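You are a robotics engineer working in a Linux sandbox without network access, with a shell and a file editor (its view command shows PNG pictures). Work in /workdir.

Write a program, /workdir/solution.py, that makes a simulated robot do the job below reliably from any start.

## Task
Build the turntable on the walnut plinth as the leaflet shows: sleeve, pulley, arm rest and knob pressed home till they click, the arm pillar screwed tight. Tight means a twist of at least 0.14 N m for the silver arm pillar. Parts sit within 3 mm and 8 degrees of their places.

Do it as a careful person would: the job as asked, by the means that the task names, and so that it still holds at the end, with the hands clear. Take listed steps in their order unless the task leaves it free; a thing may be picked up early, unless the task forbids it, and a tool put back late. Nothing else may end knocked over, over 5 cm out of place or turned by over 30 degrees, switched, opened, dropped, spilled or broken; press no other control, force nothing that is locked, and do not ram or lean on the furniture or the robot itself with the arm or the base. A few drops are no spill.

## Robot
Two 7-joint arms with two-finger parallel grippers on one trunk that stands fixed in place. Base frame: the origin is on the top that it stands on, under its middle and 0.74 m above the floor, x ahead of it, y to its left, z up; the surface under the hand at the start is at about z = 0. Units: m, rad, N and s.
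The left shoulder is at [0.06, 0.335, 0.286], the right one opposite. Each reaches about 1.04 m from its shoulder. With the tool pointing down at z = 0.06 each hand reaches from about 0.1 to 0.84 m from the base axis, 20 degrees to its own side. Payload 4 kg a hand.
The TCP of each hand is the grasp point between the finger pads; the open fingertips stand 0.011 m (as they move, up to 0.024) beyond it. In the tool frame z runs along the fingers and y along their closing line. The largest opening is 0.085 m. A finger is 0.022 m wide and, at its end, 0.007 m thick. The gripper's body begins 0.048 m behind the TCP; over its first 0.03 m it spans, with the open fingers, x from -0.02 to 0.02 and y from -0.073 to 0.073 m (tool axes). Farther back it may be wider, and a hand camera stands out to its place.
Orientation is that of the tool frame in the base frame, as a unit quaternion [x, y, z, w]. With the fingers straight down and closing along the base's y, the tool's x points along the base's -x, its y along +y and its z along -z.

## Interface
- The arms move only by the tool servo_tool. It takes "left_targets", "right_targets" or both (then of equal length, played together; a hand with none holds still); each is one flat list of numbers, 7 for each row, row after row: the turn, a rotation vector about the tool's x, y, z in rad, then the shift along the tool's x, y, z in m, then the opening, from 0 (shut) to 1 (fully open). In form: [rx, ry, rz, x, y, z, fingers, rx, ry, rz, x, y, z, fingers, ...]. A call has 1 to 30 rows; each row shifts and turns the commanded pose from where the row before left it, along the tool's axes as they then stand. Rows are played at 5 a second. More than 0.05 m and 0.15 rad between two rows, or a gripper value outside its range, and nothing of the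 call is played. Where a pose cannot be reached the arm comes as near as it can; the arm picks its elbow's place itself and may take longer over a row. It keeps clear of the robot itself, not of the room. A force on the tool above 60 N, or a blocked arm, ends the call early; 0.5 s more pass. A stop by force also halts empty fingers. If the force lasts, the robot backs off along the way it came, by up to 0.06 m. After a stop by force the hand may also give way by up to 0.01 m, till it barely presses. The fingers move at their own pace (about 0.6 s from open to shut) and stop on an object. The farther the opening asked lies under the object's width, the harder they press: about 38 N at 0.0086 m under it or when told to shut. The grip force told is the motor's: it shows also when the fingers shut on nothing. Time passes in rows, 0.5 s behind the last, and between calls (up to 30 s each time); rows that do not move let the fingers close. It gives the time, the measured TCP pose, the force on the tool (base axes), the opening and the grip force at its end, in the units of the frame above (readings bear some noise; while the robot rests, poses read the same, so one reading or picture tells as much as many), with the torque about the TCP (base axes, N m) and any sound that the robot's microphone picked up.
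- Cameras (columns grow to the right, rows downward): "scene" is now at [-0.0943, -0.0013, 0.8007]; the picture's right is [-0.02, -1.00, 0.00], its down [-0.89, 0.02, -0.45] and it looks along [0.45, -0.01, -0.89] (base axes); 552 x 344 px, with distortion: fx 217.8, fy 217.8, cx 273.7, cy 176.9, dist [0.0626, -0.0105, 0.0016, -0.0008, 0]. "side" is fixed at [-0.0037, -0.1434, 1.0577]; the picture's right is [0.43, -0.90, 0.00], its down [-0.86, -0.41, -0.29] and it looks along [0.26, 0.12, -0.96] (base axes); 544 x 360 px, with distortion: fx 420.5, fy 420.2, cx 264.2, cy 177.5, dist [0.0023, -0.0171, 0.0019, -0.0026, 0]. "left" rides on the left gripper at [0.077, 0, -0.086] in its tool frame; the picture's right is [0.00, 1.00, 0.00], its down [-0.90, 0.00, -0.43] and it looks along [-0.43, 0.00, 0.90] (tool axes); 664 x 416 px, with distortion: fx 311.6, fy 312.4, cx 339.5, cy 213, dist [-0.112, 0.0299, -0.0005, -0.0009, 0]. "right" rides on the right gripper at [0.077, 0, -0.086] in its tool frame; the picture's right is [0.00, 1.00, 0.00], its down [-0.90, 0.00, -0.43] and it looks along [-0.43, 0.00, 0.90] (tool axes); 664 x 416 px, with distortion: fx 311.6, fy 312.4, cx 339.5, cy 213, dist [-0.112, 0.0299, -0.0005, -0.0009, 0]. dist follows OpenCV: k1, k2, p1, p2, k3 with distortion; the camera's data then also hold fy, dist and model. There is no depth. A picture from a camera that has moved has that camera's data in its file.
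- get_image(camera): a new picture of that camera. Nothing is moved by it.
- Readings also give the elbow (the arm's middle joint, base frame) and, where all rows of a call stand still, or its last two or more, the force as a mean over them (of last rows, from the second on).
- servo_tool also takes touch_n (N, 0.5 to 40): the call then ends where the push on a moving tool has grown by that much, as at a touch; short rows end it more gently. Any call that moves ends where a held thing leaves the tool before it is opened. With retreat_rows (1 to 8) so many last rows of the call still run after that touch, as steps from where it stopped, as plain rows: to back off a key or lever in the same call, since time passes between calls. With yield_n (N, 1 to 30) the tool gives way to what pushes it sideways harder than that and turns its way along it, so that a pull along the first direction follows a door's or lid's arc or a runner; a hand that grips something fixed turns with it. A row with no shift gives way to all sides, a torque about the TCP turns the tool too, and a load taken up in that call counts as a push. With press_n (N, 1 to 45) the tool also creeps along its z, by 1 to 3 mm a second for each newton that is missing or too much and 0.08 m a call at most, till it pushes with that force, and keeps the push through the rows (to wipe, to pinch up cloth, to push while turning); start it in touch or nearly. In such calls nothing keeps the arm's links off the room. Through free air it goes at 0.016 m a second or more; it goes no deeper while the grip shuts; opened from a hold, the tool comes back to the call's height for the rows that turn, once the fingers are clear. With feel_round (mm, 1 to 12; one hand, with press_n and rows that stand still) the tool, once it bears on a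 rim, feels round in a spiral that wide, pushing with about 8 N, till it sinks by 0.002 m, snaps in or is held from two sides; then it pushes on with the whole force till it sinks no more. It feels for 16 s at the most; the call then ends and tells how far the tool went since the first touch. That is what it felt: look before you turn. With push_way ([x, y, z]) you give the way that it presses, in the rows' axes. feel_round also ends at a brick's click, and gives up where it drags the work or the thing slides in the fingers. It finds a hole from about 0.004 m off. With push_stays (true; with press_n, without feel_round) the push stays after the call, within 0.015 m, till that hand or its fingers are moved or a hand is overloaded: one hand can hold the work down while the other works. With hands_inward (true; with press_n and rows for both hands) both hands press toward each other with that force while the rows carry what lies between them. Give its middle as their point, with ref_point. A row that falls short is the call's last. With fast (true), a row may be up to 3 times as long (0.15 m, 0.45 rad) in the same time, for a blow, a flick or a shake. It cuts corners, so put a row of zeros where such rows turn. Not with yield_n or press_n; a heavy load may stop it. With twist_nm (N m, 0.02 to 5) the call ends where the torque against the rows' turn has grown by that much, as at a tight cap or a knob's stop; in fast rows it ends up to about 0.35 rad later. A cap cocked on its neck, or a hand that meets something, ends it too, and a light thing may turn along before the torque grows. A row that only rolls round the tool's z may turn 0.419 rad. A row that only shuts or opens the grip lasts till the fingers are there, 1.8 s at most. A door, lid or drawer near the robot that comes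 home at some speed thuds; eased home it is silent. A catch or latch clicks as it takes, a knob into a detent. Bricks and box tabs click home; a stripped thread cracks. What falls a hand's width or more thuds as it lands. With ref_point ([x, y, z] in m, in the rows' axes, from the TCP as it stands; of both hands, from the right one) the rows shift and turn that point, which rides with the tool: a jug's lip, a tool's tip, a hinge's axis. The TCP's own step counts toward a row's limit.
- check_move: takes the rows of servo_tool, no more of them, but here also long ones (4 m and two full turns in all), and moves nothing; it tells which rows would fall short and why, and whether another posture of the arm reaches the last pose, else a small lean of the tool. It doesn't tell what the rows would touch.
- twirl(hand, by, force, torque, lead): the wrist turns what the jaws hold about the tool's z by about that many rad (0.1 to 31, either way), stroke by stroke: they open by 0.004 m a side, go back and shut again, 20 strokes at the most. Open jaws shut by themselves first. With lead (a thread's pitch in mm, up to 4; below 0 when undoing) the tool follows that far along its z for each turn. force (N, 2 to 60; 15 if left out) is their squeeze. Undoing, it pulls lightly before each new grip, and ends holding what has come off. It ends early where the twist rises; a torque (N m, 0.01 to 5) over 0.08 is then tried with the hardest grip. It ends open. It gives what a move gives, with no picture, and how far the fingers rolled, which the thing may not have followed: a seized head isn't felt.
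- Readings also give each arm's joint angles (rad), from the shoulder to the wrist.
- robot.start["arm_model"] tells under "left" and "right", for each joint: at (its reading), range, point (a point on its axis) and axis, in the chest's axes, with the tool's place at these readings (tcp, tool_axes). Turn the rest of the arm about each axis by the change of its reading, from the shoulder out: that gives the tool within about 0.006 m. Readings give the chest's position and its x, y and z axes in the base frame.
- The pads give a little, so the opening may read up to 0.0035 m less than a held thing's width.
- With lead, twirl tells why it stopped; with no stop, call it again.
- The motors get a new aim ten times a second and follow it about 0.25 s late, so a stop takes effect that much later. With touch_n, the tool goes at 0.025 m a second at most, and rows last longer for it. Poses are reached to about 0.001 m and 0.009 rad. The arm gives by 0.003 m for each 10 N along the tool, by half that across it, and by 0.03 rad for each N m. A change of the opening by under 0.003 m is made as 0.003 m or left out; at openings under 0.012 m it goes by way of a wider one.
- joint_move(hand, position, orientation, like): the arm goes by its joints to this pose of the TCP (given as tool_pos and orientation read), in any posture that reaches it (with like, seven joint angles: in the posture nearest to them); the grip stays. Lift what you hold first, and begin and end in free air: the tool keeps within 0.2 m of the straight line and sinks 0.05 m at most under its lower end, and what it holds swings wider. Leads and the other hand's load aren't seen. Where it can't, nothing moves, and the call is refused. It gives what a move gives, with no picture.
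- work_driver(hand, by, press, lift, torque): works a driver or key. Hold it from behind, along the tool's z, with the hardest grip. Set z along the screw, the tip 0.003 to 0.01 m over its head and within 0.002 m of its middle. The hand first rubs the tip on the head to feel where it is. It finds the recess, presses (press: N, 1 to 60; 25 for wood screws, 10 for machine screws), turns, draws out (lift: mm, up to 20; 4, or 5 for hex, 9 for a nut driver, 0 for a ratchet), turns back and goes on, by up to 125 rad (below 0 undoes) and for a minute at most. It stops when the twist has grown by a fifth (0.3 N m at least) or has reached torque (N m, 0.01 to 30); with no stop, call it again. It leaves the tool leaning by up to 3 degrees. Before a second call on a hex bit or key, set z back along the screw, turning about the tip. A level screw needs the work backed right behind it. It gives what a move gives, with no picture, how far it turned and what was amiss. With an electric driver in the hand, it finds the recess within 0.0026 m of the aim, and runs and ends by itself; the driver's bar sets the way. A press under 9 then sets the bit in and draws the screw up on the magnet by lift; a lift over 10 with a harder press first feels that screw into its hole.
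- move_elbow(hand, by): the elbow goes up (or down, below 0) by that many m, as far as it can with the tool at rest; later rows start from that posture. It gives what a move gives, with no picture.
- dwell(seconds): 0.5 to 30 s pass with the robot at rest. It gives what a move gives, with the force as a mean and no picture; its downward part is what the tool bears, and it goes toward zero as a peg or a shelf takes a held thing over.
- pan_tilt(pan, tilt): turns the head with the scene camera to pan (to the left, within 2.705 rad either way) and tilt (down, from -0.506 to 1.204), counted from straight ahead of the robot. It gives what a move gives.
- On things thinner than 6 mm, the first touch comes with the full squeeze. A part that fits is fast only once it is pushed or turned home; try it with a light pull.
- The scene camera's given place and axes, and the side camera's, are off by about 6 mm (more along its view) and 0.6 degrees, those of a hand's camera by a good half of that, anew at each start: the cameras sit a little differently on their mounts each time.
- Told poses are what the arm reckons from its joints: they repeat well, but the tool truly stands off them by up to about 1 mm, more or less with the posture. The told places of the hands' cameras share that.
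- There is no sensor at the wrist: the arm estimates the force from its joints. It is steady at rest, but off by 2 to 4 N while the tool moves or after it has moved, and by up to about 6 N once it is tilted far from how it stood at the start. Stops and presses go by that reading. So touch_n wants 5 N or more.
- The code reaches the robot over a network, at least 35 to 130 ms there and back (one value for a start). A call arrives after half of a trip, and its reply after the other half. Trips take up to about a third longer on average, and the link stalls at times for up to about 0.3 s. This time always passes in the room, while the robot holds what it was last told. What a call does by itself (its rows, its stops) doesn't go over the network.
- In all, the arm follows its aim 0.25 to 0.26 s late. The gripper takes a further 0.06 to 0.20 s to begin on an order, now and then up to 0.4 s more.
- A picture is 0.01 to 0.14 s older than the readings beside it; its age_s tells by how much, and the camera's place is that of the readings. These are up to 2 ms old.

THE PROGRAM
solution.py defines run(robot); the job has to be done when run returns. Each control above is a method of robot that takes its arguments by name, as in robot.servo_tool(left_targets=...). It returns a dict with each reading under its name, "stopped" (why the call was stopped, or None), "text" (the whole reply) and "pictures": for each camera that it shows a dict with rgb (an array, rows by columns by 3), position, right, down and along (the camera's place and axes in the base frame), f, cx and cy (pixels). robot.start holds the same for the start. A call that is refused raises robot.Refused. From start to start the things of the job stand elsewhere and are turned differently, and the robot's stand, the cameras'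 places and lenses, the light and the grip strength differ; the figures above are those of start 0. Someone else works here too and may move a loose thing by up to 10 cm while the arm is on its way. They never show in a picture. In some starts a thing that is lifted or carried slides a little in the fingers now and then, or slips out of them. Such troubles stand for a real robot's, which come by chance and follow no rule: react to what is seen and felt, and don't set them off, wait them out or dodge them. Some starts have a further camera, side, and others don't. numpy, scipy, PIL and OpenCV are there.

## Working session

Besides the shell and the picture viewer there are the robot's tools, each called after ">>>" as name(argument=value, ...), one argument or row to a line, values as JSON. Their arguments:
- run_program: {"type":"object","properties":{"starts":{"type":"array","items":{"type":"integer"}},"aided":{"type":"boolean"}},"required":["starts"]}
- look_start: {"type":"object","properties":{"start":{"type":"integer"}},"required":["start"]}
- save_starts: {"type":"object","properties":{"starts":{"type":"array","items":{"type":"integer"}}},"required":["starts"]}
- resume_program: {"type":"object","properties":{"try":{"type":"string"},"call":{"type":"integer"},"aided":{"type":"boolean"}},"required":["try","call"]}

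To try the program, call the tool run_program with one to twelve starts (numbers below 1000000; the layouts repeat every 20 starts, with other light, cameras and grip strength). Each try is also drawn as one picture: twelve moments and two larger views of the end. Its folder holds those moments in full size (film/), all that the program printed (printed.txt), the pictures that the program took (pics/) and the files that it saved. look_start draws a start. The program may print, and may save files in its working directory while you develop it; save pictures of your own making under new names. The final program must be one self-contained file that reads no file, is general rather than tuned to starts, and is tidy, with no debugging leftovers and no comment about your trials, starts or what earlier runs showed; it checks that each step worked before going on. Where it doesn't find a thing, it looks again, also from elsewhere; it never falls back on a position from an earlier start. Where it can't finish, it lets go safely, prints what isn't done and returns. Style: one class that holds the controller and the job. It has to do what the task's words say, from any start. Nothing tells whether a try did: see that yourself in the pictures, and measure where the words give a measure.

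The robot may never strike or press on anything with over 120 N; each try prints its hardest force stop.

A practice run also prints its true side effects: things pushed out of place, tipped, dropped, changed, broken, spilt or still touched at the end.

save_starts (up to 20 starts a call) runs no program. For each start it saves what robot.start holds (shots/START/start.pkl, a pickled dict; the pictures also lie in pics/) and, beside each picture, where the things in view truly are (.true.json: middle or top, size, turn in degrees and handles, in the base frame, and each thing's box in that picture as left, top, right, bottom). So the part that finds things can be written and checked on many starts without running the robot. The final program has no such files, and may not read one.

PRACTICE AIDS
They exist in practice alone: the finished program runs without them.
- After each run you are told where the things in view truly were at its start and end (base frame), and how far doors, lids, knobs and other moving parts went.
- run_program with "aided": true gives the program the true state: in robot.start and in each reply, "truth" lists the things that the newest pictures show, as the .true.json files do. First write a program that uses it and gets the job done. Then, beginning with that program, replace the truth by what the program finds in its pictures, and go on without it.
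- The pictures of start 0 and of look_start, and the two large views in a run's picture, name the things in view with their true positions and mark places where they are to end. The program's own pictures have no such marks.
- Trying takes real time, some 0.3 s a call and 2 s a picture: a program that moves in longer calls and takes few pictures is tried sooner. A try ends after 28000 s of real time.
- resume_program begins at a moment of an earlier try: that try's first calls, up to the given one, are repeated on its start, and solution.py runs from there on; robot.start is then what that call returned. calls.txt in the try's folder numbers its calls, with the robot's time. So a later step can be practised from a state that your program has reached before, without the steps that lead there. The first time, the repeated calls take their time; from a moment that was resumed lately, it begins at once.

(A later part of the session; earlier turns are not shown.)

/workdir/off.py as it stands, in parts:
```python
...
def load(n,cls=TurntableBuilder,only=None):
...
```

>>> run_program(
  starts=[104,110,112,113,115,117],
)

```text
start 104: the program ran to its end; ended at 1009 s after 588 calls; force stops 0; side effects: none; picture: runs/034_start104/film.png
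truly, at the start (base frame, m): walnut plinth middle [0.347, 0.03, 0.042], turned -90.0 degrees; rubber idler wheel middle [0.316, -0.363, 0.015], turned 17.0 degrees; brass counterweight middle [0.19, -0.028, 0.013], turned -8.0 degrees; yellow singles adapter middle [0.609, -0.236, 0.005], turned -156.0 degrees; black record weight middle [0.433, -0.358, 0.023], turned -165.0 degrees; cream drive hub middle [0.5, -0.254, 0.037], turned 12.0 degrees; spoked platter middle [0.335, 0.33, 0.022], turned -90.0 degrees; tonearm middle [0.349, -0.165, 0.033], turned -90.0 degrees; brass bearing sleeve middle [0.203, -0.134, 0.023], turned -171.0 degrees; brass motor pulley middle [0.2, -0.381, 0.017], turned -138.0 degrees; black arm rest middle [0.372, -0.373, 0.017], turned -48.0 degrees; teal speed knob middle [0.185, -0.178, 0.014], turned -94.0 degrees; silver arm pillar middle [0.3, -0.29, 0.033], turned -90.0 degrees; turntable leaflet middle [0.609, 0.028, 0.133], turned -89.0 degrees; yellow t-shirt middle [0.384, -0.5, 0.035], its own corners (two of the hem, then the upper outer ends) [[0.303, -0.495, 0.002], [0.379, -0.477, 0.001], [0.4, -0.598, 0.001], [0.323, -0.427, 0.003]], the middle of its top edge [0.476, -0.553, 0.002], 17% lying open; turntable project board middle [0.335, 0.03, 0.017], turned -90.0 degrees
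truly, at the end (base frame, m): walnut plinth middle [0.347, 0.03, 0.042], turned -90.0 degrees; rubber idler wheel middle [0.382, 0.093, 0.068], turned 15.0 degrees; brass counterweight middle [0.434, -0.083, 0.098], turned -30.0 degrees; yellow singles adapter middle [0.355, 0.057, 0.095], turned -111.0 degrees; black record weight middle [0.355, 0.057, 0.114], turned -108.0 degrees; cream drive hub middle [0.355, 0.057, 0.077], turned 15.0 degrees; spoked platter middle [0.355, 0.058, 0.085], turned -90.0 degrees; tonearm middle [0.349, -0.082, 0.097], turned -91.0 degrees; brass bearing sleeve middle [0.355, 0.057, 0.049], turned -140.0 degrees; brass motor pulley middle [0.398, 0.114, 0.062], turned -154.0 degrees; black arm rest middle [0.317, -0.082, 0.07], turned 90.0 degrees; teal speed knob middle [0.267, 0.15, 0.06], turned -79.0 degrees; silver arm pillar middle [0.405, -0.082, 0.075], turned -74.0 degrees; green shorts middle [0.364, 0.564, 0.033], its own corners (two of the hem, then the upper outer ends) [[0.354, 0.518, 0.001], [0.484, 0.527, 0.001], [0.483, 0.632, 0.006], [0.334, 0.657, 0.002]], the middle of its top edge [0.44, 0.584, 0.001], 18% lying open; yellow t-shirt middle [0.384, -0.5, 0.035], its own corners (two of the hem, then the upper outer ends) [[0.303, -0.495, 0.002], [0.379, -0.477, 0.001], [0.4, -0.598, 0.001], [0.323, -0.427, 0.003]], the middle of its top edge [0.476, -0.553, 0.002], 17% lying open
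truly, parts that move: filament printer power switch slides from 0 (shut) to 14 (open) mm: 0 at the start, 0 to 0 on the way, 0 at the end; filament printer start key slides from 0 (shut) to 3 (open) mm: -0 at the start, -0 to -0 on the way, -0 at the end; filament printer bed slides from 0 (shut) to 130 (open) mm: 0 at the start, 0 to 0 on the way, 0 at the end
Setback: the jaws did not get the counterweight.
The turntable is built.

start 110: the program ran to its end; ended at 1073 s after 679 calls; force stops 0; side effects: none; picture: runs/034_start110/film.png
truly, at the start (base frame, m): walnut plinth middle [0.347, 0.08, 0.042], turned -90.0 degrees; rubber idler wheel middle [0.366, -0.281, 0.015], turned 103.0 degrees; brass counterweight middle [0.207, 0.02, 0.015], turned 34.0 degrees; yellow singles adapter middle [0.178, -0.424, 0.005], turned 97.0 degrees; black record weight middle [0.467, -0.314, 0.023], turned 159.0 degrees; cream drive hub middle [0.427, -0.201, 0.046], turned -40.0 degrees; spoked platter middle [0.335, 0.38, 0.022], turned -90.0 degrees; tonearm middle [0.349, -0.115, 0.033], turned -90.0 degrees; brass bearing sleeve middle [0.169, -0.205, 0.012], turned -144.0 degrees; brass motor pulley middle [0.49, -0.106, 0.008], turned -8.0 degrees; black arm rest middle [0.526, -0.181, 0.008], turned -34.0 degrees; teal speed knob middle [0.177, -0.116, 0.012], turned 99.0 degrees; silver arm pillar middle [0.3, -0.24, 0.033], turned -90.0 degrees; yellow t-shirt middle [0.384, -0.45, 0.035], its own corners (two of the hem, then the upper outer ends) [[0.303, -0.445, 0.002], [0.379, -0.427, 0.001], [0.4, -0.548, 0.001], [0.323, -0.377, 0.003]], the middle of its top edge [0.476, -0.503, 0.002], 17% lying open; turntable project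 board middle [0.335, 0.08, 0.017], turned -90.0 degrees; turntable leaflet middle [0.617, 0.089, 0.133], turned -90.0 degrees
truly, at the end (base frame, m): walnut plinth middle [0.347, 0.08, 0.042], turned -90.0 degrees; rubber idler wheel middle [0.382, 0.143, 0.068], turned 134.0 degrees; brass counterweight middle [0.434, -0.032, 0.098], turned 50.0 degrees; yellow singles adapter middle [0.356, 0.107, 0.095], turned 139.0 degrees; black record weight middle [0.356, 0.107, 0.114], turned -141.0 degrees; cream drive hub middle [0.356, 0.107, 0.077], turned -25.0 degrees; spoked platter middle [0.356, 0.107, 0.085], turned -90.0 degrees; tonearm middle [0.349, -0.032, 0.097], turned -90.0 degrees; brass bearing sleeve middle [0.355, 0.107, 0.049], turned 100.0 degrees; brass motor pulley middle [0.398, 0.164, 0.062], turned 45.0 degrees; black arm rest middle [0.317, -0.032, 0.07], turned 90.0 degrees; teal speed knob middle [0.267, 0.2, 0.06], turned -15.0 degrees; silver arm pillar middle [0.405, -0.032, 0.075], turned -74.0 degrees; yellow t-shirt middle [0.384, -0.45, 0.035], its own corners (two of the hem, then the upper outer ends) [[0.303, -0.445, 0.002], [0.379, -0.427, 0.001], [0.4, -0.548, 0.001], [0.323, -0.377, 0.003]], the middle of its top edge [0.476, -0.503, 0.002], 17% lying open; green shorts middle [0.364, 0.614, 0.033], its own corners (two of the hem, then the upper outer ends) [[0.354, 0.568, 0.001], [0.484, 0.577, 0.001], [0.483, 0.682, 0.006], [0.334, 0.707, 0.002]], the middle of its top edge [0.44, 0.634, 0.001], 18% lying open
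truly, parts that move: filament printer bed slides from 0 (shut) to 130 (open) mm: 0 at the start, 0 to 0 on the way, 0 at the end; filament printer power switch slides from 0 (shut) to 14 (open) mm: 0 at the start, 0 to 0 on the way, 0 at the end
Setback: the platter slipped out of the fingers.
Setback: the platter slipped out of the fingers.
Setback: the adapter is no longer where it was.
The turntable is built.

start 112: the program ran to its end; ended at 992 s after 597 calls; force stops 0; side effects: none; picture: runs/034_start112/film.png
truly, at the start (base frame, m): walnut plinth middle [0.347, 0.03, 0.042], turned -90.0 degrees; rubber idler wheel middle [0.441, -0.223, 0.015], turned -66.0 degrees; brass counterweight middle [0.372, -0.246, 0.015], turned -113.0 degrees; yellow singles adapter middle [0.61, -0.292, 0.005], turned -115.0 degrees; black record weight middle [0.247, -0.317, 0.023], turned 96.0 degrees; cream drive hub middle [0.435, -0.29, 0.048], turned -90.0 degrees; spoked platter middle [0.335, 0.33, 0.022], turned -90.0 degrees; tonearm middle [0.349, -0.165, 0.033], turned -90.0 degrees; brass bearing sleeve middle [0.162, -0.169, 0.014], turned 52.0 degrees; brass motor pulley middle [0.16, -0.377, 0.008], turned -179.0 degrees; black arm rest middle [0.293, -0.358, 0.017], turned 26.0 degrees; teal speed knob middle [0.213, -0.179, 0.018], turned 150.0 degrees; silver arm pillar middle [0.3, -0.29, 0.033], turned -90.0 degrees; turntable leaflet middle [0.604, 0.021, 0.133], turned -92.0 degrees; yellow t-shirt middle [0.384, -0.5, 0.035], its own corners (two of the hem, then the upper outer ends) [[0.303, -0.495, 0.002], [0.379, -0.477, 0.001], [0.4, -0.598, 0.001], [0.323, -0.427, 0.003]], the middle of its top edge [0.476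, -0.553, 0.002], 17% lying open; turntable project board middle [0.335, 0.03, 0.017], turned -90.0 degrees
truly, at the end (base frame, m): walnut plinth middle [0.347, 0.03, 0.042], turned -90.0 degrees; rubber idler wheel middle [0.382, 0.093, 0.068], turned -50.0 degrees; brass counterweight middle [0.435, -0.082, 0.098], turned -98.0 degrees; yellow singles adapter middle [0.355, 0.056, 0.095], turned -70.0 degrees; black record weight middle [0.356, 0.057, 0.114], turned 127.0 degrees; cream drive hub middle [0.355, 0.057, 0.077], turned -59.0 degrees; spoked platter middle [0.356, 0.057, 0.085], turned -90.0 degrees; tonearm middle [0.349, -0.083, 0.097], turned -90.0 degrees; brass bearing sleeve middle [0.355, 0.057, 0.049], turned 82.0 degrees; brass motor pulley middle [0.398, 0.114, 0.062], turned -90.0 degrees; black arm rest middle [0.317, -0.082, 0.07], turned 90.0 degrees; teal speed knob middle [0.267, 0.15, 0.06], turned -179.0 degrees; silver arm pillar middle [0.405, -0.082, 0.075], turned -75.0 degrees; green shorts middle [0.364, 0.564, 0.033], its own corners (two of the hem, then the upper outer ends) [[0.354, 0.518, 0.001], [0.484, 0.527, 0.001], [0.483, 0.632, 0.006], [0.334, 0.657, 0.002]], the middle of its top edge [0.44, 0.584, 0.001], 18% lying open; yellow t-shirt middle [0.384, -0.5, 0.035], its own corners (two of the hem, then the upper outer ends) [[0.303, -0.495, 0.002], [0.379, -0.477, 0.001], [0.4, -0.598, 0.001], [0.323, -0.427, 0.003]], the middle of its top edge [0.476, -0.553, 0.002], 17% lying open
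truly, parts that move: filament printer start key slides from 0 (shut) to 3 (open) mm: -0 at the start, -0 to -0 on the way, -0 at the end; filament printer power switch slides from 0 (shut) to 14 (open) mm: 0 at the start, 0 to 0 on the way, 0 at the end; filament printer bed slides from 0 (shut) to 130 (open) mm: 0 at the start, 0 to 0 on the way, 0 at the end
Setback: the jaws did not get the pulley.
Setback: the pulley is not in its place.
The turntable is built.

start 113: the program ran to its end; ended at 1041 s after 657 calls; force stops 0; side effects: none; picture: runs/034_start113/film.png
truly, at the start (base frame, m): walnut plinth middle [0.347, 0.03, 0.042], turned -90.0 degrees; rubber idler wheel middle [0.534, -0.242, 0.006], turned -117.0 degrees; brass counterweight middle [0.37, -0.225, 0.015], turned -90.0 degrees; yellow singles adapter middle [0.626, -0.267, 0.005], turned -47.0 degrees; black record weight middle [0.364, -0.323, 0.023], turned -15.0 degrees; cream drive hub middle [0.424, -0.237, 0.038], turned 2.0 degrees; spoked platter middle [0.335, 0.33, 0.022], turned -90.0 degrees; tonearm middle [0.349, -0.165, 0.033], turned -90.0 degrees; brass bearing sleeve middle [0.201, -0.03, 0.023], turned -51.0 degrees; brass motor pulley middle [0.169, -0.278, 0.008], turned 135.0 degrees; black arm rest middle [0.163, -0.376, 0.008], turned 116.0 degrees; teal speed knob middle [0.166, -0.13, 0.009], turned 142.0 degrees; silver arm pillar middle [0.3, -0.29, 0.033], turned -90.0 degrees; yellow t-shirt middle [0.384, -0.5, 0.035], its own corners (two of the hem, then the upper outer ends) [[0.303, -0.495, 0.002], [0.379, -0.477, 0.001], [0.4, -0.598, 0.001], [0.323, -0.427, 0.003]], the middle of its top edge [0.476, -0.553, 0.002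], 17% lying open; turntable leaflet middle [0.604, 0.052, 0.133], turned -89.0 degrees; turntable project board middle [0.335, 0.03, 0.017], turned -90.0 degrees
truly, at the end (base frame, m): walnut plinth middle [0.347, 0.03, 0.042], turned -90.0 degrees; rubber idler wheel middle [0.382, 0.093, 0.068], turned -72.0 degrees; brass counterweight middle [0.434, -0.082, 0.098], turned -75.0 degrees; yellow singles adapter middle [0.356, 0.057, 0.095], turned -2.0 degrees; black record weight middle [0.355, 0.057, 0.114], turned 21.0 degrees; cream drive hub middle [0.356, 0.057, 0.077], turned -31.0 degrees; spoked platter middle [0.356, 0.057, 0.085], turned -90.0 degrees; tonearm middle [0.349, -0.082, 0.097], turned -90.0 degrees; brass bearing sleeve middle [0.355, 0.057, 0.049], turned -13.0 degrees; brass motor pulley middle [0.398, 0.114, 0.062], turned 125.0 degrees; black arm rest middle [0.317, -0.082, 0.07], turned 90.0 degrees; teal speed knob middle [0.267, 0.15, 0.06], turned 158.0 degrees; silver arm pillar middle [0.405, -0.082, 0.075], turned -74.0 degrees; green shorts middle [0.364, 0.564, 0.033], its own corners (two of the hem, then the upper outer ends) [[0.354, 0.518, 0.001], [0.484, 0.527, 0.001], [0.483, 0.632, 0.006], [0.334, 0.657, 0.002]], the middle of its top edge [0.44, 0.584, 0.001], 18% lying open; yellow t-shirt middle [0.384, -0.5, 0.035], its own corners (two of the hem, then the upper outer ends) [[0.303, -0.495, 0.002], [0.379, -0.477, 0.001], [0.4, -0.598, 0.001], [0.323, -0.427, 0.003]], the middle of its top edge [0.476, -0.553, 0.002], 17% lying open
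truly, parts that move: filament printer bed slides from 0 (shut) to 130 (open) mm: 0 at the start, 0 to 0 on the way, 0 at the end; filament printer start key slides from 0 (shut) to 3 (open) mm: -0 at the start, -0 to -0 on the way, -0 at the end; filament printer power switch slides from 0 (shut) to 14 (open) mm: 0 at the start, 0 to 0 on the way, 0 at the end
Setback: the tonearm slipped out of the fingers.
Setback: the tonearm slipped out of the fingers.
Setback: the weight slipped out of the fingers.
The turntable is built.

start 115: the program ran to its end; ended at 937 s after 586 calls; force stops 0; side effects: none; picture: runs/034_start115/film.png
truly, at the start (base frame, m): walnut plinth middle [0.347, -0.07, 0.042], turned -90.0 degrees; rubber idler wheel middle [0.396, -0.396, 0.015], turned 117.0 degrees; brass counterweight middle [0.37, -0.325, 0.015], turned -90.0 degrees; yellow singles adapter middle [0.479, -0.32, 0.012], turned -66.0 degrees; cream drive hub middle [0.549, -0.403, 0.023], turned -107.0 degrees; spoked platter middle [0.335, 0.23, 0.022], turned -90.0 degrees; tonearm middle [0.349, -0.265, 0.033], turned -90.0 degrees; brass bearing sleeve middle [0.214, -0.306, 0.023], turned 170.0 degrees; brass motor pulley middle [0.182, -0.384, 0.008], turned 5.0 degrees; black arm rest middle [0.449, -0.475, 0.017], turned -124.0 degrees; teal speed knob middle [0.085, -0.242, 0.009], turned -175.0 degrees; silver arm pillar middle [0.3, -0.39, 0.033], turned -90.0 degrees; turntable leaflet middle [0.598, -0.064, 0.133], turned -91.0 degrees; yellow t-shirt middle [0.384, -0.6, 0.035], its own corners (two of the hem, then the upper outer ends) [[0.303, -0.595, 0.002], [0.379, -0.577, 0.001], [0.4, -0.698, 0.001], [0.323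, -0.527, 0.003]], the middle of its top edge [0.476, -0.653, 0.002], 17% lying open; turntable project board middle [0.335, -0.07, 0.017], turned -90.0 degrees; ball bearing middle [0.81, -0.17, 0.085], turned 0.0 degrees
truly, at the end (base frame, m): walnut plinth middle [0.347, -0.07, 0.042], turned -90.0 degrees; rubber idler wheel middle [0.382, -0.007, 0.068], turned 177.0 degrees; brass counterweight middle [0.434, -0.182, 0.098], turned -75.0 degrees; yellow singles adapter middle [0.356, -0.043, 0.095], turned -65.0 degrees; black record weight middle [0.356, -0.044, 0.114], turned 7.0 degrees; cream drive hub middle [0.356, -0.043, 0.077], turned 110.0 degrees; spoked platter middle [0.356, -0.043, 0.085], turned -90.0 degrees; tonearm middle [0.349, -0.182, 0.097], turned -90.0 degrees; brass bearing sleeve middle [0.355, -0.043, 0.049], turned -160.0 degrees; brass motor pulley middle [0.398, 0.014, 0.062], turned 138.0 degrees; black arm rest middle [0.317, -0.182, 0.07], turned 89.0 degrees; teal speed knob middle [0.267, 0.05, 0.06], turned 170.0 degrees; silver arm pillar middle [0.405, -0.182, 0.075], turned -148.0 degrees; yellow t-shirt middle [0.384, -0.6, 0.035], its own corners (two of the hem, then the upper outer ends) [[0.303, -0.595, 0.002], [0.379, -0.577, 0.001], [0.4, -0.698, 0.001], [0.323, -0.527, 0.003]], the middle of its top edge [0.476, -0.653, 0.002], 17% lying open; green shorts middle [0.364, 0.464, 0.033], its own corners (two of the hem, then the upper outer ends) [[0.354, 0.418, 0.001], [0.484, 0.427, 0.001], [0.483, 0.532, 0.006], [0.334, 0.557, 0.002]], the middle of its top edge [0.44, 0.484, 0.001], 18% lying open
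truly, parts that move: filament printer bed slides from 0 (shut) to 130 (open) mm: 0 at the start, 0 to 0 on the way, 0 at the end; filament printer start key slides from 0 (shut) to 3 (open) mm: -0 at the start, -0 to -0 on the way, -0 at the end; filament printer power switch slides from 0 (shut) to 14 (open) mm: 0 at the start, 0 to 0 on the way, 0 at the end
The turntable is built.

start 117: the program ran to its end; ended at 864 s after 539 calls; force stops 0; side effects: none; picture: runs/034_start117/film.png
truly, at the start (base frame, m): walnut plinth middle [0.347, 0.03, 0.042], turned -90.0 degrees; rubber idler wheel middle [0.394, -0.351, 0.015], turned 10.0 degrees; brass counterweight middle [0.124, -0.128, 0.006], turned 92.0 degrees; yellow singles adapter middle [0.496, -0.384, 0.005], turned 96.0 degrees; black record weight middle [0.117, -0.415, 0.014], turned -89.0 degrees; cream drive hub middle [0.501, -0.281, 0.037], turned 119.0 degrees; spoked platter middle [0.335, 0.33, 0.022], turned -90.0 degrees; tonearm middle [0.349, -0.165, 0.033], turned -90.0 degrees; brass bearing sleeve middle [0.181, -0.211, 0.014], turned 85.0 degrees; brass motor pulley middle [0.4, -0.405, 0.012], turned 9.0 degrees; black arm rest middle [0.361, -0.292, 0.017], turned -50.0 degrees; teal speed knob middle [0.208, -0.154, 0.018], turned 149.0 degrees; silver arm pillar middle [0.3, -0.29, 0.033], turned -90.0 degrees; turntable leaflet middle [0.607, 0.02, 0.133], turned -87.0 degrees; yellow t-shirt middle [0.384, -0.5, 0.035], its own corners (two of the hem, then the upper outer ends) [[0.303, -0.495, 0.002], [0.379, -0.477, 0.001], [0.4, -0.598, 0.001], [0.323, -0.427, 0.003]], the middle of its top edge [0.476, -0.553, 0.002], 17% lying open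; turntable project board middle [0.335, 0.03, 0.017], turned -90.0 degrees
truly, at the end (base frame, m): walnut plinth middle [0.347, 0.03, 0.042], turned -90.0 degrees; rubber idler wheel middle [0.382, 0.092, 0.068], turned 68.0 degrees; brass counterweight middle [0.435, -0.083, 0.098], turned 122.0 degrees; yellow singles adapter middle [0.356, 0.057, 0.095], turned 155.0 degrees; black record weight middle [0.356, 0.057, 0.114], turned 146.0 degrees; cream drive hub middle [0.355, 0.057, 0.077], turned 163.0 degrees; spoked platter middle [0.356, 0.057, 0.085], turned -90.0 degrees; tonearm middle [0.35, -0.082, 0.097], turned -90.0 degrees; brass bearing sleeve middle [0.355, 0.057, 0.049], turned 115.0 degrees; brass motor pulley middle [0.398, 0.114, 0.062], turned 10.0 degrees; black arm rest middle [0.317, -0.082, 0.07], turned 88.0 degrees; teal speed knob middle [0.267, 0.15, 0.06], turned 180.0 degrees; silver arm pillar middle [0.405, -0.082, 0.075], turned -75.0 degrees; green shorts middle [0.364, 0.564, 0.033], its own corners (two of the hem, then the upper outer ends) [[0.354, 0.518, 0.001], [0.484, 0.527, 0.001], [0.483, 0.632, 0.006], [0.334, 0.657, 0.002]], the middle of its top edge [0.44, 0.584, 0.001], 18% lying open; yellow t-shirt middle [0.384, -0.5, 0.035], its own corners (two of the hem, then the upper outer ends) [[0.303, -0.495, 0.002], [0.379, -0.477, 0.001], [0.4, -0.598, 0.001], [0.323, -0.427, 0.003]], the middle of its top edge [0.476, -0.553, 0.002], 17% lying open
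truly, parts that move: filament dryer power switch slides from 0 (shut) to 14 (open) mm: 0 at the start, 0 to 0 on the way, 0 at the end; filament printer start key slides from 0 (shut) to 3 (open) mm: -0 at the start, -0 to -0 on the way, -0 at the end; filament printer power switch slides from 0 (shut) to 14 (open) mm: 0 at the start, 0 to 0 on the way, 0 at the end; filament printer bed slides from 0 (shut) to 130 (open) mm: 0 at the start, 0 to 0 on the way, 0 at the end
Setback: the right hand was held up (stopped in row 8 (right hand): the arm was blocked; the commanded pose is now the measured one).
The turntable is built.
```

```bash
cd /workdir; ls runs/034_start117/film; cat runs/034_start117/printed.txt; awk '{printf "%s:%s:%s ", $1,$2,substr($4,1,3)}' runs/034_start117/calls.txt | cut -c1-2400
```

```text
00_0s.png
01_22s.png
02_62s.png
03_85s.png
04_114s.png
05_168s.png
06_231s.png
07_323s.png
08_402s.png
09_584s.png
10_808s.png
11_864s.png
Setback: the right hand was held up (stopped in row 8 (right hand): the arm was blocked; the commanded pose is now the measured one).
The turntable is built.
1:0.1:get 2:0.4:che 3:4.8:ser 4:9.2:ser 5:9.3:che 6:12.2:ser 7:12.3:get 8:12.6:che 9:15.7:ser 10:15.9:get 11:16.1:che 12:19.3:ser 13:19.4:get 14:19.6:che 15:22.4:ser 16:22.4:get 17:25.4:ser 18:27.0:che 19:28.5:ser 20:28.6:get 21:28.8:che 22:33.2:ser 23:33.3:get 24:33.5:che 25:34.6:ser 26:34.7:get 27:34.9:che 28:38.6:ser 29:38.7:get 30:38.9:che 31:40.9:ser 32:40.9:get 33:41.1:che 34:44.3:ser 35:44.3:get 36:44.5:che 37:46.5:ser 38:46.5:get 39:46.7:che 40:49.9:ser 41:49.9:get 42:50.1:che 43:53.9:ser 44:56.8:ser 45:57.6:ser 46:58.1:che 47:61.6:ser 48:61.7:get 49:62.5:ser 50:69.1:joi 51:69.2:che 52:71.2:ser 53:71.2:get 54:71.5:che 55:77.8:ser 56:77.9:get 57:78.3:che 58:85.0:ser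 59:85.0:get 60:85.3:che 61:88.5:ser 62:88.5:get 63:88.7:che 64:94.3:ser 65:94.4:get 66:94.6:che 67:97.4:ser 68:97.4:get 69:99.8:ser 70:101.1:che 71:102.2:ser 72:102.3:get 73:102.5:che 74:104.7:ser 75:104.8:get 76:105.0:che 77:107.2:ser 78:107.3:get 79:107.5:che 80:109.5:ser 81:109.6:get 82:109.8:che 83:114.4:ser 84:114.5:get 85:114.7:che 86:117.2:ser 87:117.3:get 88:117.5:che 89:121.1:ser 90:121.2:get 91:121.3:che 92:124.5:ser 93:124.5:get 94:124.7:che 95:128.5:ser 96:132.0:ser 97:132.1:get 98:134.6:che 99:138.9:ser 100:143.3:ser 101:143.4:che 102:149.6:ser 103:149.7:get 104:149.9:che 105:153.1:ser 106:153.2:get 107:153.4:che 108:159.0:ser 109:159.1:get 110:159.3:che 111:162.1:ser 112:162.1:get 113:166.6:ser 114:168.1:che 115:171.0:ser 116:171.0:get 117:171.2:che 118:172.5:ser 119:172.6:get 120:172.8:che 121:176.9:ser 122:176.9:get 123:177.1:che 124:179.2:ser 125:179.3:get 126:179.5:che 127:180.6:ser 128:180.7:get 129:180.8:che 130:184.8:ser 131:184.8:get 132:185.0:che 133:187.4:ser 134:187.4:get 135:187.6:che 136:189.0:ser 137:189.0:get 138:219.1:che 139:224.5:ser 140:224.6:get 141:224.8:che 142:229.7:ser 143:229.8:get 144:231.1:che 145:236.8:ser 146:236.8:get 147:237.9:ser 148:238.7:ser 149:239.4:ser 150:241.0:ser 151:242.3:ser 152:243.4:ser 153:243.5:che 154:247.7:ser 155:247.7:get 156:248.7:ser 157:249.4:ser 158:250.3:ser 159:252.4:ser 160:252.4:get 161:253.7:ser 162:254.8:ser 163:256.0:ser 164:257.0:ser 165:258.1:ser 166:260.0:ser 167:260.7:che 168:262.3:ser 169:262.3:get 170:262.9:che 171:265.8:ser 172:265.9:get 173:266.1:che 174:268.8:ser 175:268.9:get 176:270.2:che 177:272.9:ser 178:273.0:get 179:273.9:ser 180:274.7:ser 181:276.4:ser 182:277.8:ser 183:278.7:ser 184:278.8:che 185:28
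```

View /workdir/runs/034_start117/film.png

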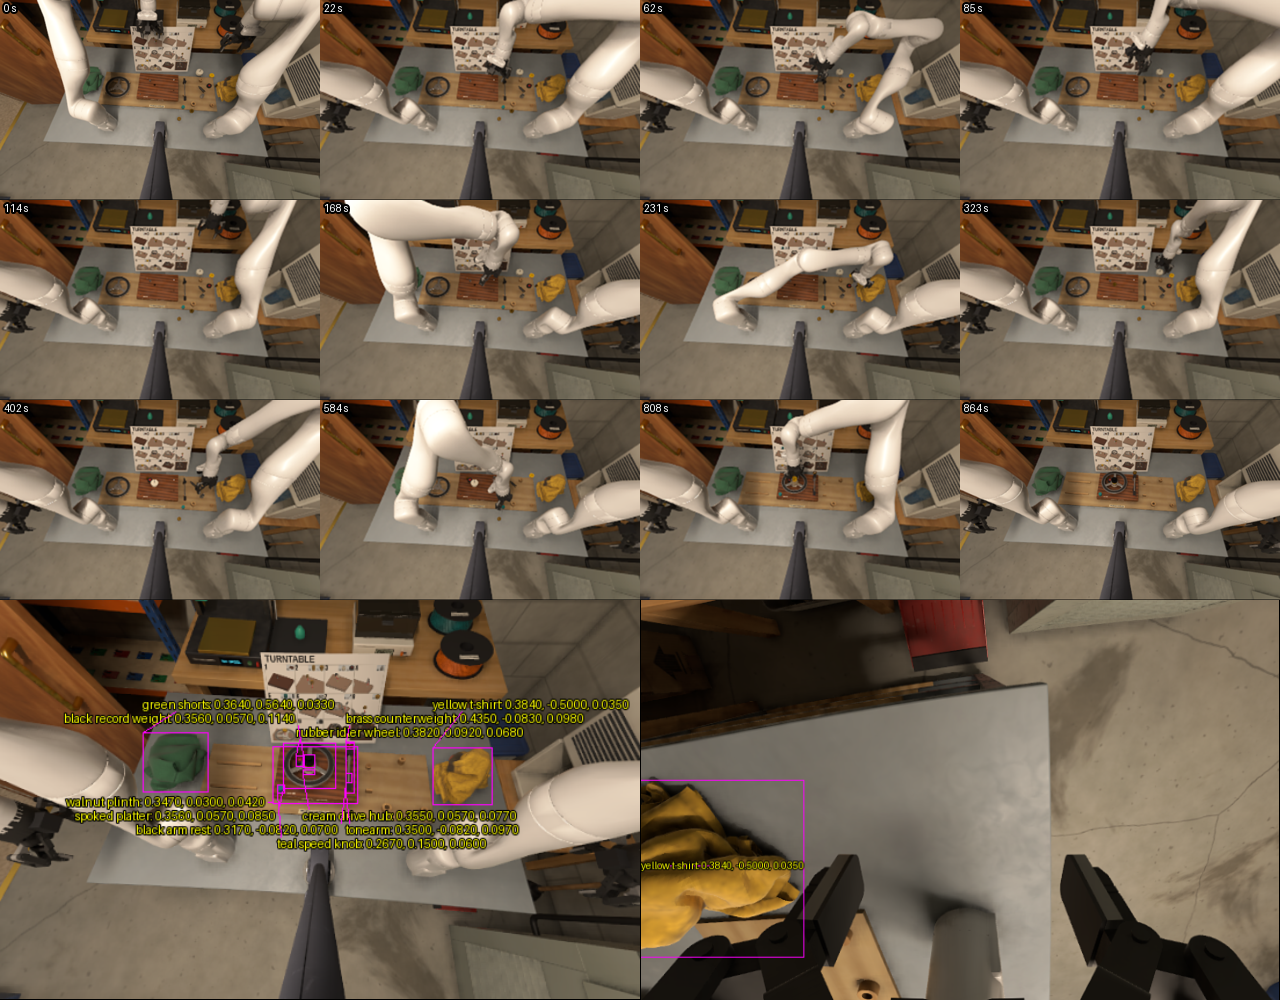

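```bash
cd /workdir && cmp solution.py final_v1.py && cat > solution.py <<'E'
def run(robot):
    s = robot.start
    print({k: v for k, v in s.items() if k.startswith("right") or k in ("stopped", "time_s")})
    print(s.get("text", "")[:700])
    for c in ("scene", "right", "side"):
        try:
            robot.get_image(camera=c)
        except robot.Refused:
            pass
E
```

```text
(no output)
```

>>> resume_program(
  try="034_start117",
  call=44,
)

```text
start 117: the program ran to its end; ended at 57 s after 3 calls; force stops 0; side effects: none; picture: runs/035_start117/film.png
truly, at the start (base frame, m): walnut plinth middle [0.347, 0.03, 0.042], turned -90.0 degrees; rubber idler wheel middle [0.394, -0.351, 0.015], turned 10.0 degrees; brass counterweight middle [0.124, -0.128, 0.006], turned 92.0 degrees; yellow singles adapter middle [0.496, -0.384, 0.005], turned 96.0 degrees; black record weight middle [0.117, -0.415, 0.014], turned -89.0 degrees; cream drive hub middle [0.501, -0.281, 0.037], turned 119.0 degrees; spoked platter middle [0.335, 0.33, 0.022], turned -90.0 degrees; tonearm middle [0.349, -0.165, 0.033], turned -90.0 degrees; brass bearing sleeve middle [0.181, -0.211, 0.014], turned 85.0 degrees; brass motor pulley middle [0.4, -0.405, 0.012], turned 9.0 degrees; black arm rest middle [0.361, -0.292, 0.017], turned -50.0 degrees; teal speed knob middle [0.208, -0.154, 0.018], turned 149.0 degrees; silver arm pillar middle [0.3, -0.29, 0.033], turned -90.0 degrees; turntable leaflet middle [0.607, 0.02, 0.133], turned -87.0 degrees; yellow t-shirt middle [0.384, -0.5, 0.035], its own corners (two of the hem, then the upper outer ends) [[0.303, -0.495, 0.002], [0.379, -0.477, 0.001], [0.4, -0.598, 0.001], [0.323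, -0.427, 0.003]], the middle of its top edge [0.476, -0.553, 0.002], 17% lying open; turntable project board middle [0.335, 0.03, 0.017], turned -90.0 degrees
truly, at the end (base frame, m): walnut plinth middle [0.347, 0.03, 0.042], turned -90.0 degrees; rubber idler wheel middle [0.394, -0.351, 0.015], turned 10.0 degrees; brass counterweight middle [0.124, -0.128, 0.006], turned 92.0 degrees; yellow singles adapter middle [0.496, -0.384, 0.005], turned 96.0 degrees; black record weight middle [0.117, -0.415, 0.014], turned -89.0 degrees; cream drive hub middle [0.501, -0.281, 0.037], turned 119.0 degrees; spoked platter middle [0.335, 0.33, 0.022], turned -90.0 degrees; tonearm middle [0.349, -0.165, 0.033], turned -90.0 degrees; brass bearing sleeve middle [0.181, -0.211, 0.014], turned 85.0 degrees; brass motor pulley middle [0.4, -0.405, 0.012], turned 9.0 degrees; black arm rest middle [0.361, -0.292, 0.017], turned -50.0 degrees; teal speed knob middle [0.208, -0.154, 0.018], turned 149.0 degrees; silver arm pillar middle [0.3, -0.29, 0.033], turned -90.0 degrees; yellow t-shirt middle [0.384, -0.5, 0.035], its own corners (two of the hem, then the upper outer ends) [[0.303, -0.495, 0.002], [0.379, -0.477, 0.001], [0.4, -0.598, 0.001], [0.323, -0.427, 0.003]], the middle of its top edge [0.476, -0.553, 0.002], 17% lying open; green shorts middle [0.364, 0.564, 0.033], its own corners (two of the hem, then the upper outer ends) [[0.354, 0.518, 0.001], [0.484, 0.527, 0.001], [0.483, 0.632, 0.006], [0.334, 0.657, 0.002]], the middle of its top edge [0.44, 0.584, 0.001], 18% lying open
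truly, parts that move: filament dryer power switch slides from 0 (shut) to 14 (open) mm: 0 at the start, 0 to 0 on the way, 0 at the end
{'stopped': 'stopped in row 8 (right hand): the arm was blocked; the commanded pose is now the measured one', 'time_s': 56.8, 'right_tool_pos': [0.2149, -0.5486, 0.2208], 'right_orientation': [0.994, -0.03, 0.054, -0.092], 'right_contact_force': [-0.8, -1.0, -0.1], 'right_wrist_torque': [0.13, -0.08, -0.04], 'right_grip_width': 0.0851, 'right_finger_force': 0.0, 'right_joint angles': [1.119, -1.243, 0.974, 2.107, 0.817, 1.707, -0.37], 'right_elbow': [-0.106, -0.69, 0.4259], "right joints allow a turn about the tool's z of": [4.189, -3.665]}
time_s: 56.8
left_tool_pos: [0.0254, 0.5973, 0.2204]
left_orientation: [0.66, 0.751, 0.0, 0.001]
left_contact_force: [0.8, 0.3, -0.1]
left_wrist_torque: [0.01, 0.21, 0.08]
left_grip_width: 0.0851
left_finger_force: 0.0
left_joint angles: [-1.005, 0.007, 0.717, 2.162, -0.009, 0.976, 0.028]
left_elbow: [0.058, 0.34, 0.707]
right_tool_pos: [0.2149, -0.5486, 0.2208]
right_orientation: [0.994, -0.03, 0.054, -0.092]
right_contact_force: [-0.8, -1.0, -0.1]
right_wrist_torque: [0.13, -0.08, -0.04]
right_grip_width: 0.0851
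right_finger_force: 0.0
right_joint angles: [1.119, -1.243, 0.974, 2.107, 0.817, 1.707, -0.37]
right_elbow: [-0.106, -0.69, 0.4259]
right joints allow a turn about the tool's z of:
```

```bash
cd /workdir && cp final_v1.py solution.py; ls runs/035_start117/pics runs/035_start117/film; python3 - <<'E'
import cv2,glob,numpy as np,pickle
f=sorted(glob.glob('/workdir/runs/035_start117/pics/*.png')); print(f)
ims=[cv2.resize(cv2.imread(p),(664,416)) for p in f[-3:]]
cv2.imwrite('v/a.png',np.hstack(ims[-2:]) if len(ims)<3 else np.vstack([np.hstack(ims[:2]),np.hstack([ims[2],ims[2]*0])]))
s=pickle.load(open('shots/17/start.pkl','rb')); print(s['arm_model']['right']['range'])
E
grep -h "blocked" runs/*/log.txt runs/*/printed.txt | cut -c1-150 | sort | uniq -c | head
```

```text
runs/035_start117/film:
00_0s.png
01_9s.png
02_16s.png
03_22s.png
04_29s.png
05_35s.png
06_35s.png
07_41s.png
08_46s.png
09_54s.png
10_57s.png
11_57s.png

runs/035_start117/pics:
054_scene.json
054_scene.png
055_right.json
055_right.png
056_side.json
056_side.png
['/workdir/runs/035_start117/pics/054_scene.png', '/workdir/runs/035_start117/pics/055_right.png', '/workdir/runs/035_start117/pics/056_side.png']
[[-3.05433, 3.05433], [-2.19911, 2.19911], [-3.05433, 3.05433], [0.03491, 2.53073], [-3.05433, 3.05433], [-2.04204, 2.04204], [-3.05433, 3.05433]]
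      1 Setback: the right hand was held up (stopped in row 8 (right hand): the arm was blocked; the commanded pose is now the measured one).
      1 {'stopped': 'stopped in row 8 (right hand): the arm was blocked; the commanded pose is now the measured one', 'time_s': 56.8, 'right_tool_pos': [0.214
```

View /workdir/v/a.png

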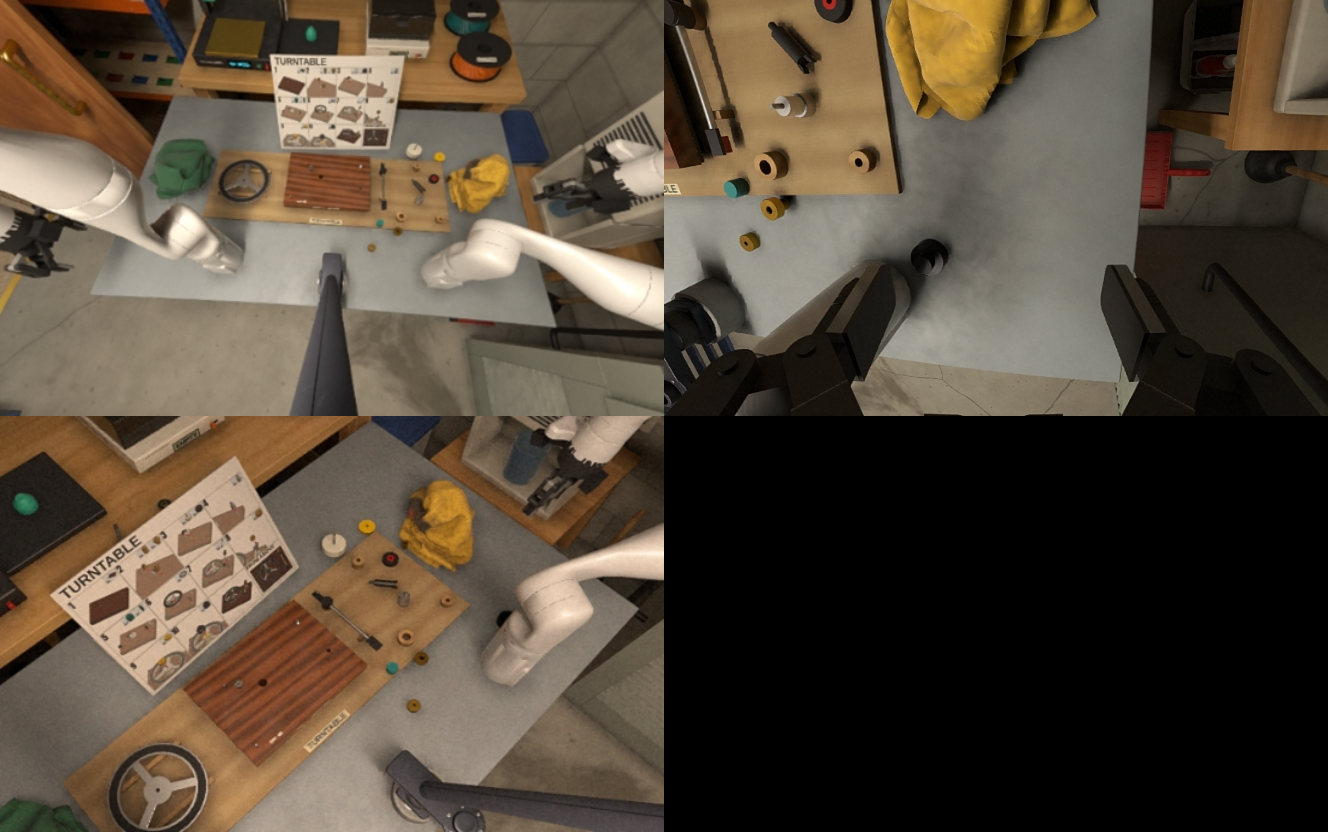

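```bash
cd /workdir && cat > solution.py <<'E'
def run(robot):
    for pan, tilt in ((-1.55, 0.5), (-2.0, 0.5)):
        robot.pan_tilt(pan=pan, tilt=tilt)
        r = robot.get_image(camera="scene")
    print(r["right_joint angles"], r["right_elbow"])
E
```

```text
(no output)
```

>>> resume_program(
  try="034_start117",
  call=44,
)

```text
start 117: the program crashed; ended at 60 s after 4 calls; force stops 0; side effects: none; picture: runs/036_start117/film.png
truly, at the start (base frame, m): walnut plinth middle [0.347, 0.03, 0.042], turned -90.0 degrees; rubber idler wheel middle [0.394, -0.351, 0.015], turned 10.0 degrees; brass counterweight middle [0.124, -0.128, 0.006], turned 92.0 degrees; yellow singles adapter middle [0.496, -0.384, 0.005], turned 96.0 degrees; black record weight middle [0.117, -0.415, 0.014], turned -89.0 degrees; cream drive hub middle [0.501, -0.281, 0.037], turned 119.0 degrees; spoked platter middle [0.335, 0.33, 0.022], turned -90.0 degrees; tonearm middle [0.349, -0.165, 0.033], turned -90.0 degrees; brass bearing sleeve middle [0.181, -0.211, 0.014], turned 85.0 degrees; brass motor pulley middle [0.4, -0.405, 0.012], turned 9.0 degrees; black arm rest middle [0.361, -0.292, 0.017], turned -50.0 degrees; teal speed knob middle [0.208, -0.154, 0.018], turned 149.0 degrees; silver arm pillar middle [0.3, -0.29, 0.033], turned -90.0 degrees; turntable leaflet middle [0.607, 0.02, 0.133], turned -87.0 degrees; yellow t-shirt middle [0.384, -0.5, 0.035], its own corners (two of the hem, then the upper outer ends) [[0.303, -0.495, 0.002], [0.379, -0.477, 0.001], [0.4, -0.598, 0.001], [0.323, -0.427, 0.003]], the middle of its top edge [0.476, -0.553, 0.002], 17% lying open; turntable project board middle [0.335, 0.03, 0.017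], turned -90.0 degrees
truly, at the end (base frame, m): walnut plinth middle [0.347, 0.03, 0.042], turned -90.0 degrees; rubber idler wheel middle [0.394, -0.351, 0.015], turned 10.0 degrees; brass counterweight middle [0.124, -0.128, 0.006], turned 92.0 degrees; yellow singles adapter middle [0.496, -0.384, 0.005], turned 96.0 degrees; black record weight middle [0.117, -0.415, 0.014], turned -89.0 degrees; cream drive hub middle [0.501, -0.281, 0.037], turned 119.0 degrees; spoked platter middle [0.335, 0.33, 0.022], turned -90.0 degrees; tonearm middle [0.349, -0.165, 0.033], turned -90.0 degrees; brass bearing sleeve middle [0.181, -0.211, 0.014], turned 85.0 degrees; brass motor pulley middle [0.4, -0.405, 0.012], turned 9.0 degrees; black arm rest middle [0.361, -0.292, 0.017], turned -50.0 degrees; teal speed knob middle [0.208, -0.154, 0.018], turned 149.0 degrees; silver arm pillar middle [0.3, -0.29, 0.033], turned -90.0 degrees; yellow t-shirt middle [0.384, -0.5, 0.035], its own corners (two of the hem, then the upper outer ends) [[0.303, -0.495, 0.002], [0.379, -0.477, 0.001], [0.4, -0.598, 0.001], [0.323, -0.427, 0.003]], the middle of its top edge [0.476, -0.553, 0.002], 17% lying open; green shorts middle [0.364, 0.564, 0.033], its own corners (two of the hem, then the upper outer ends) [[0.354, 0.518, 0.001], [0.484, 0.527, 0.001], [0.483, 0.632, 0.006], [0.334, 0.657, 0.002]], the middle of its top edge [0.44, 0.584, 0.001], 18% lying open
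Traceback (most recent call last):
  File "solution.py", line 5, in run
    print(r["right_joint angles"], r["right_elbow"])
          ~^^^^^^^^^^^^^^^^^^^^^^
KeyError: 'right_joint angles'
```

```bash
cd /workdir && cp final_v1.py solution.py; python3 - <<'E'
import cv2,glob,numpy as np,pickle
f=sorted(glob.glob('/workdir/runs/036_start117/pics/*.png')); print(f)
ims=[cv2.resize(cv2.imread(p),(690,430)) for p in f[-2:]]
cv2.imwrite('v/a.png',np.hstack(ims))
E
```

```text
['/workdir/runs/036_start117/pics/057_scene.png', '/workdir/runs/036_start117/pics/059_scene.png']
```

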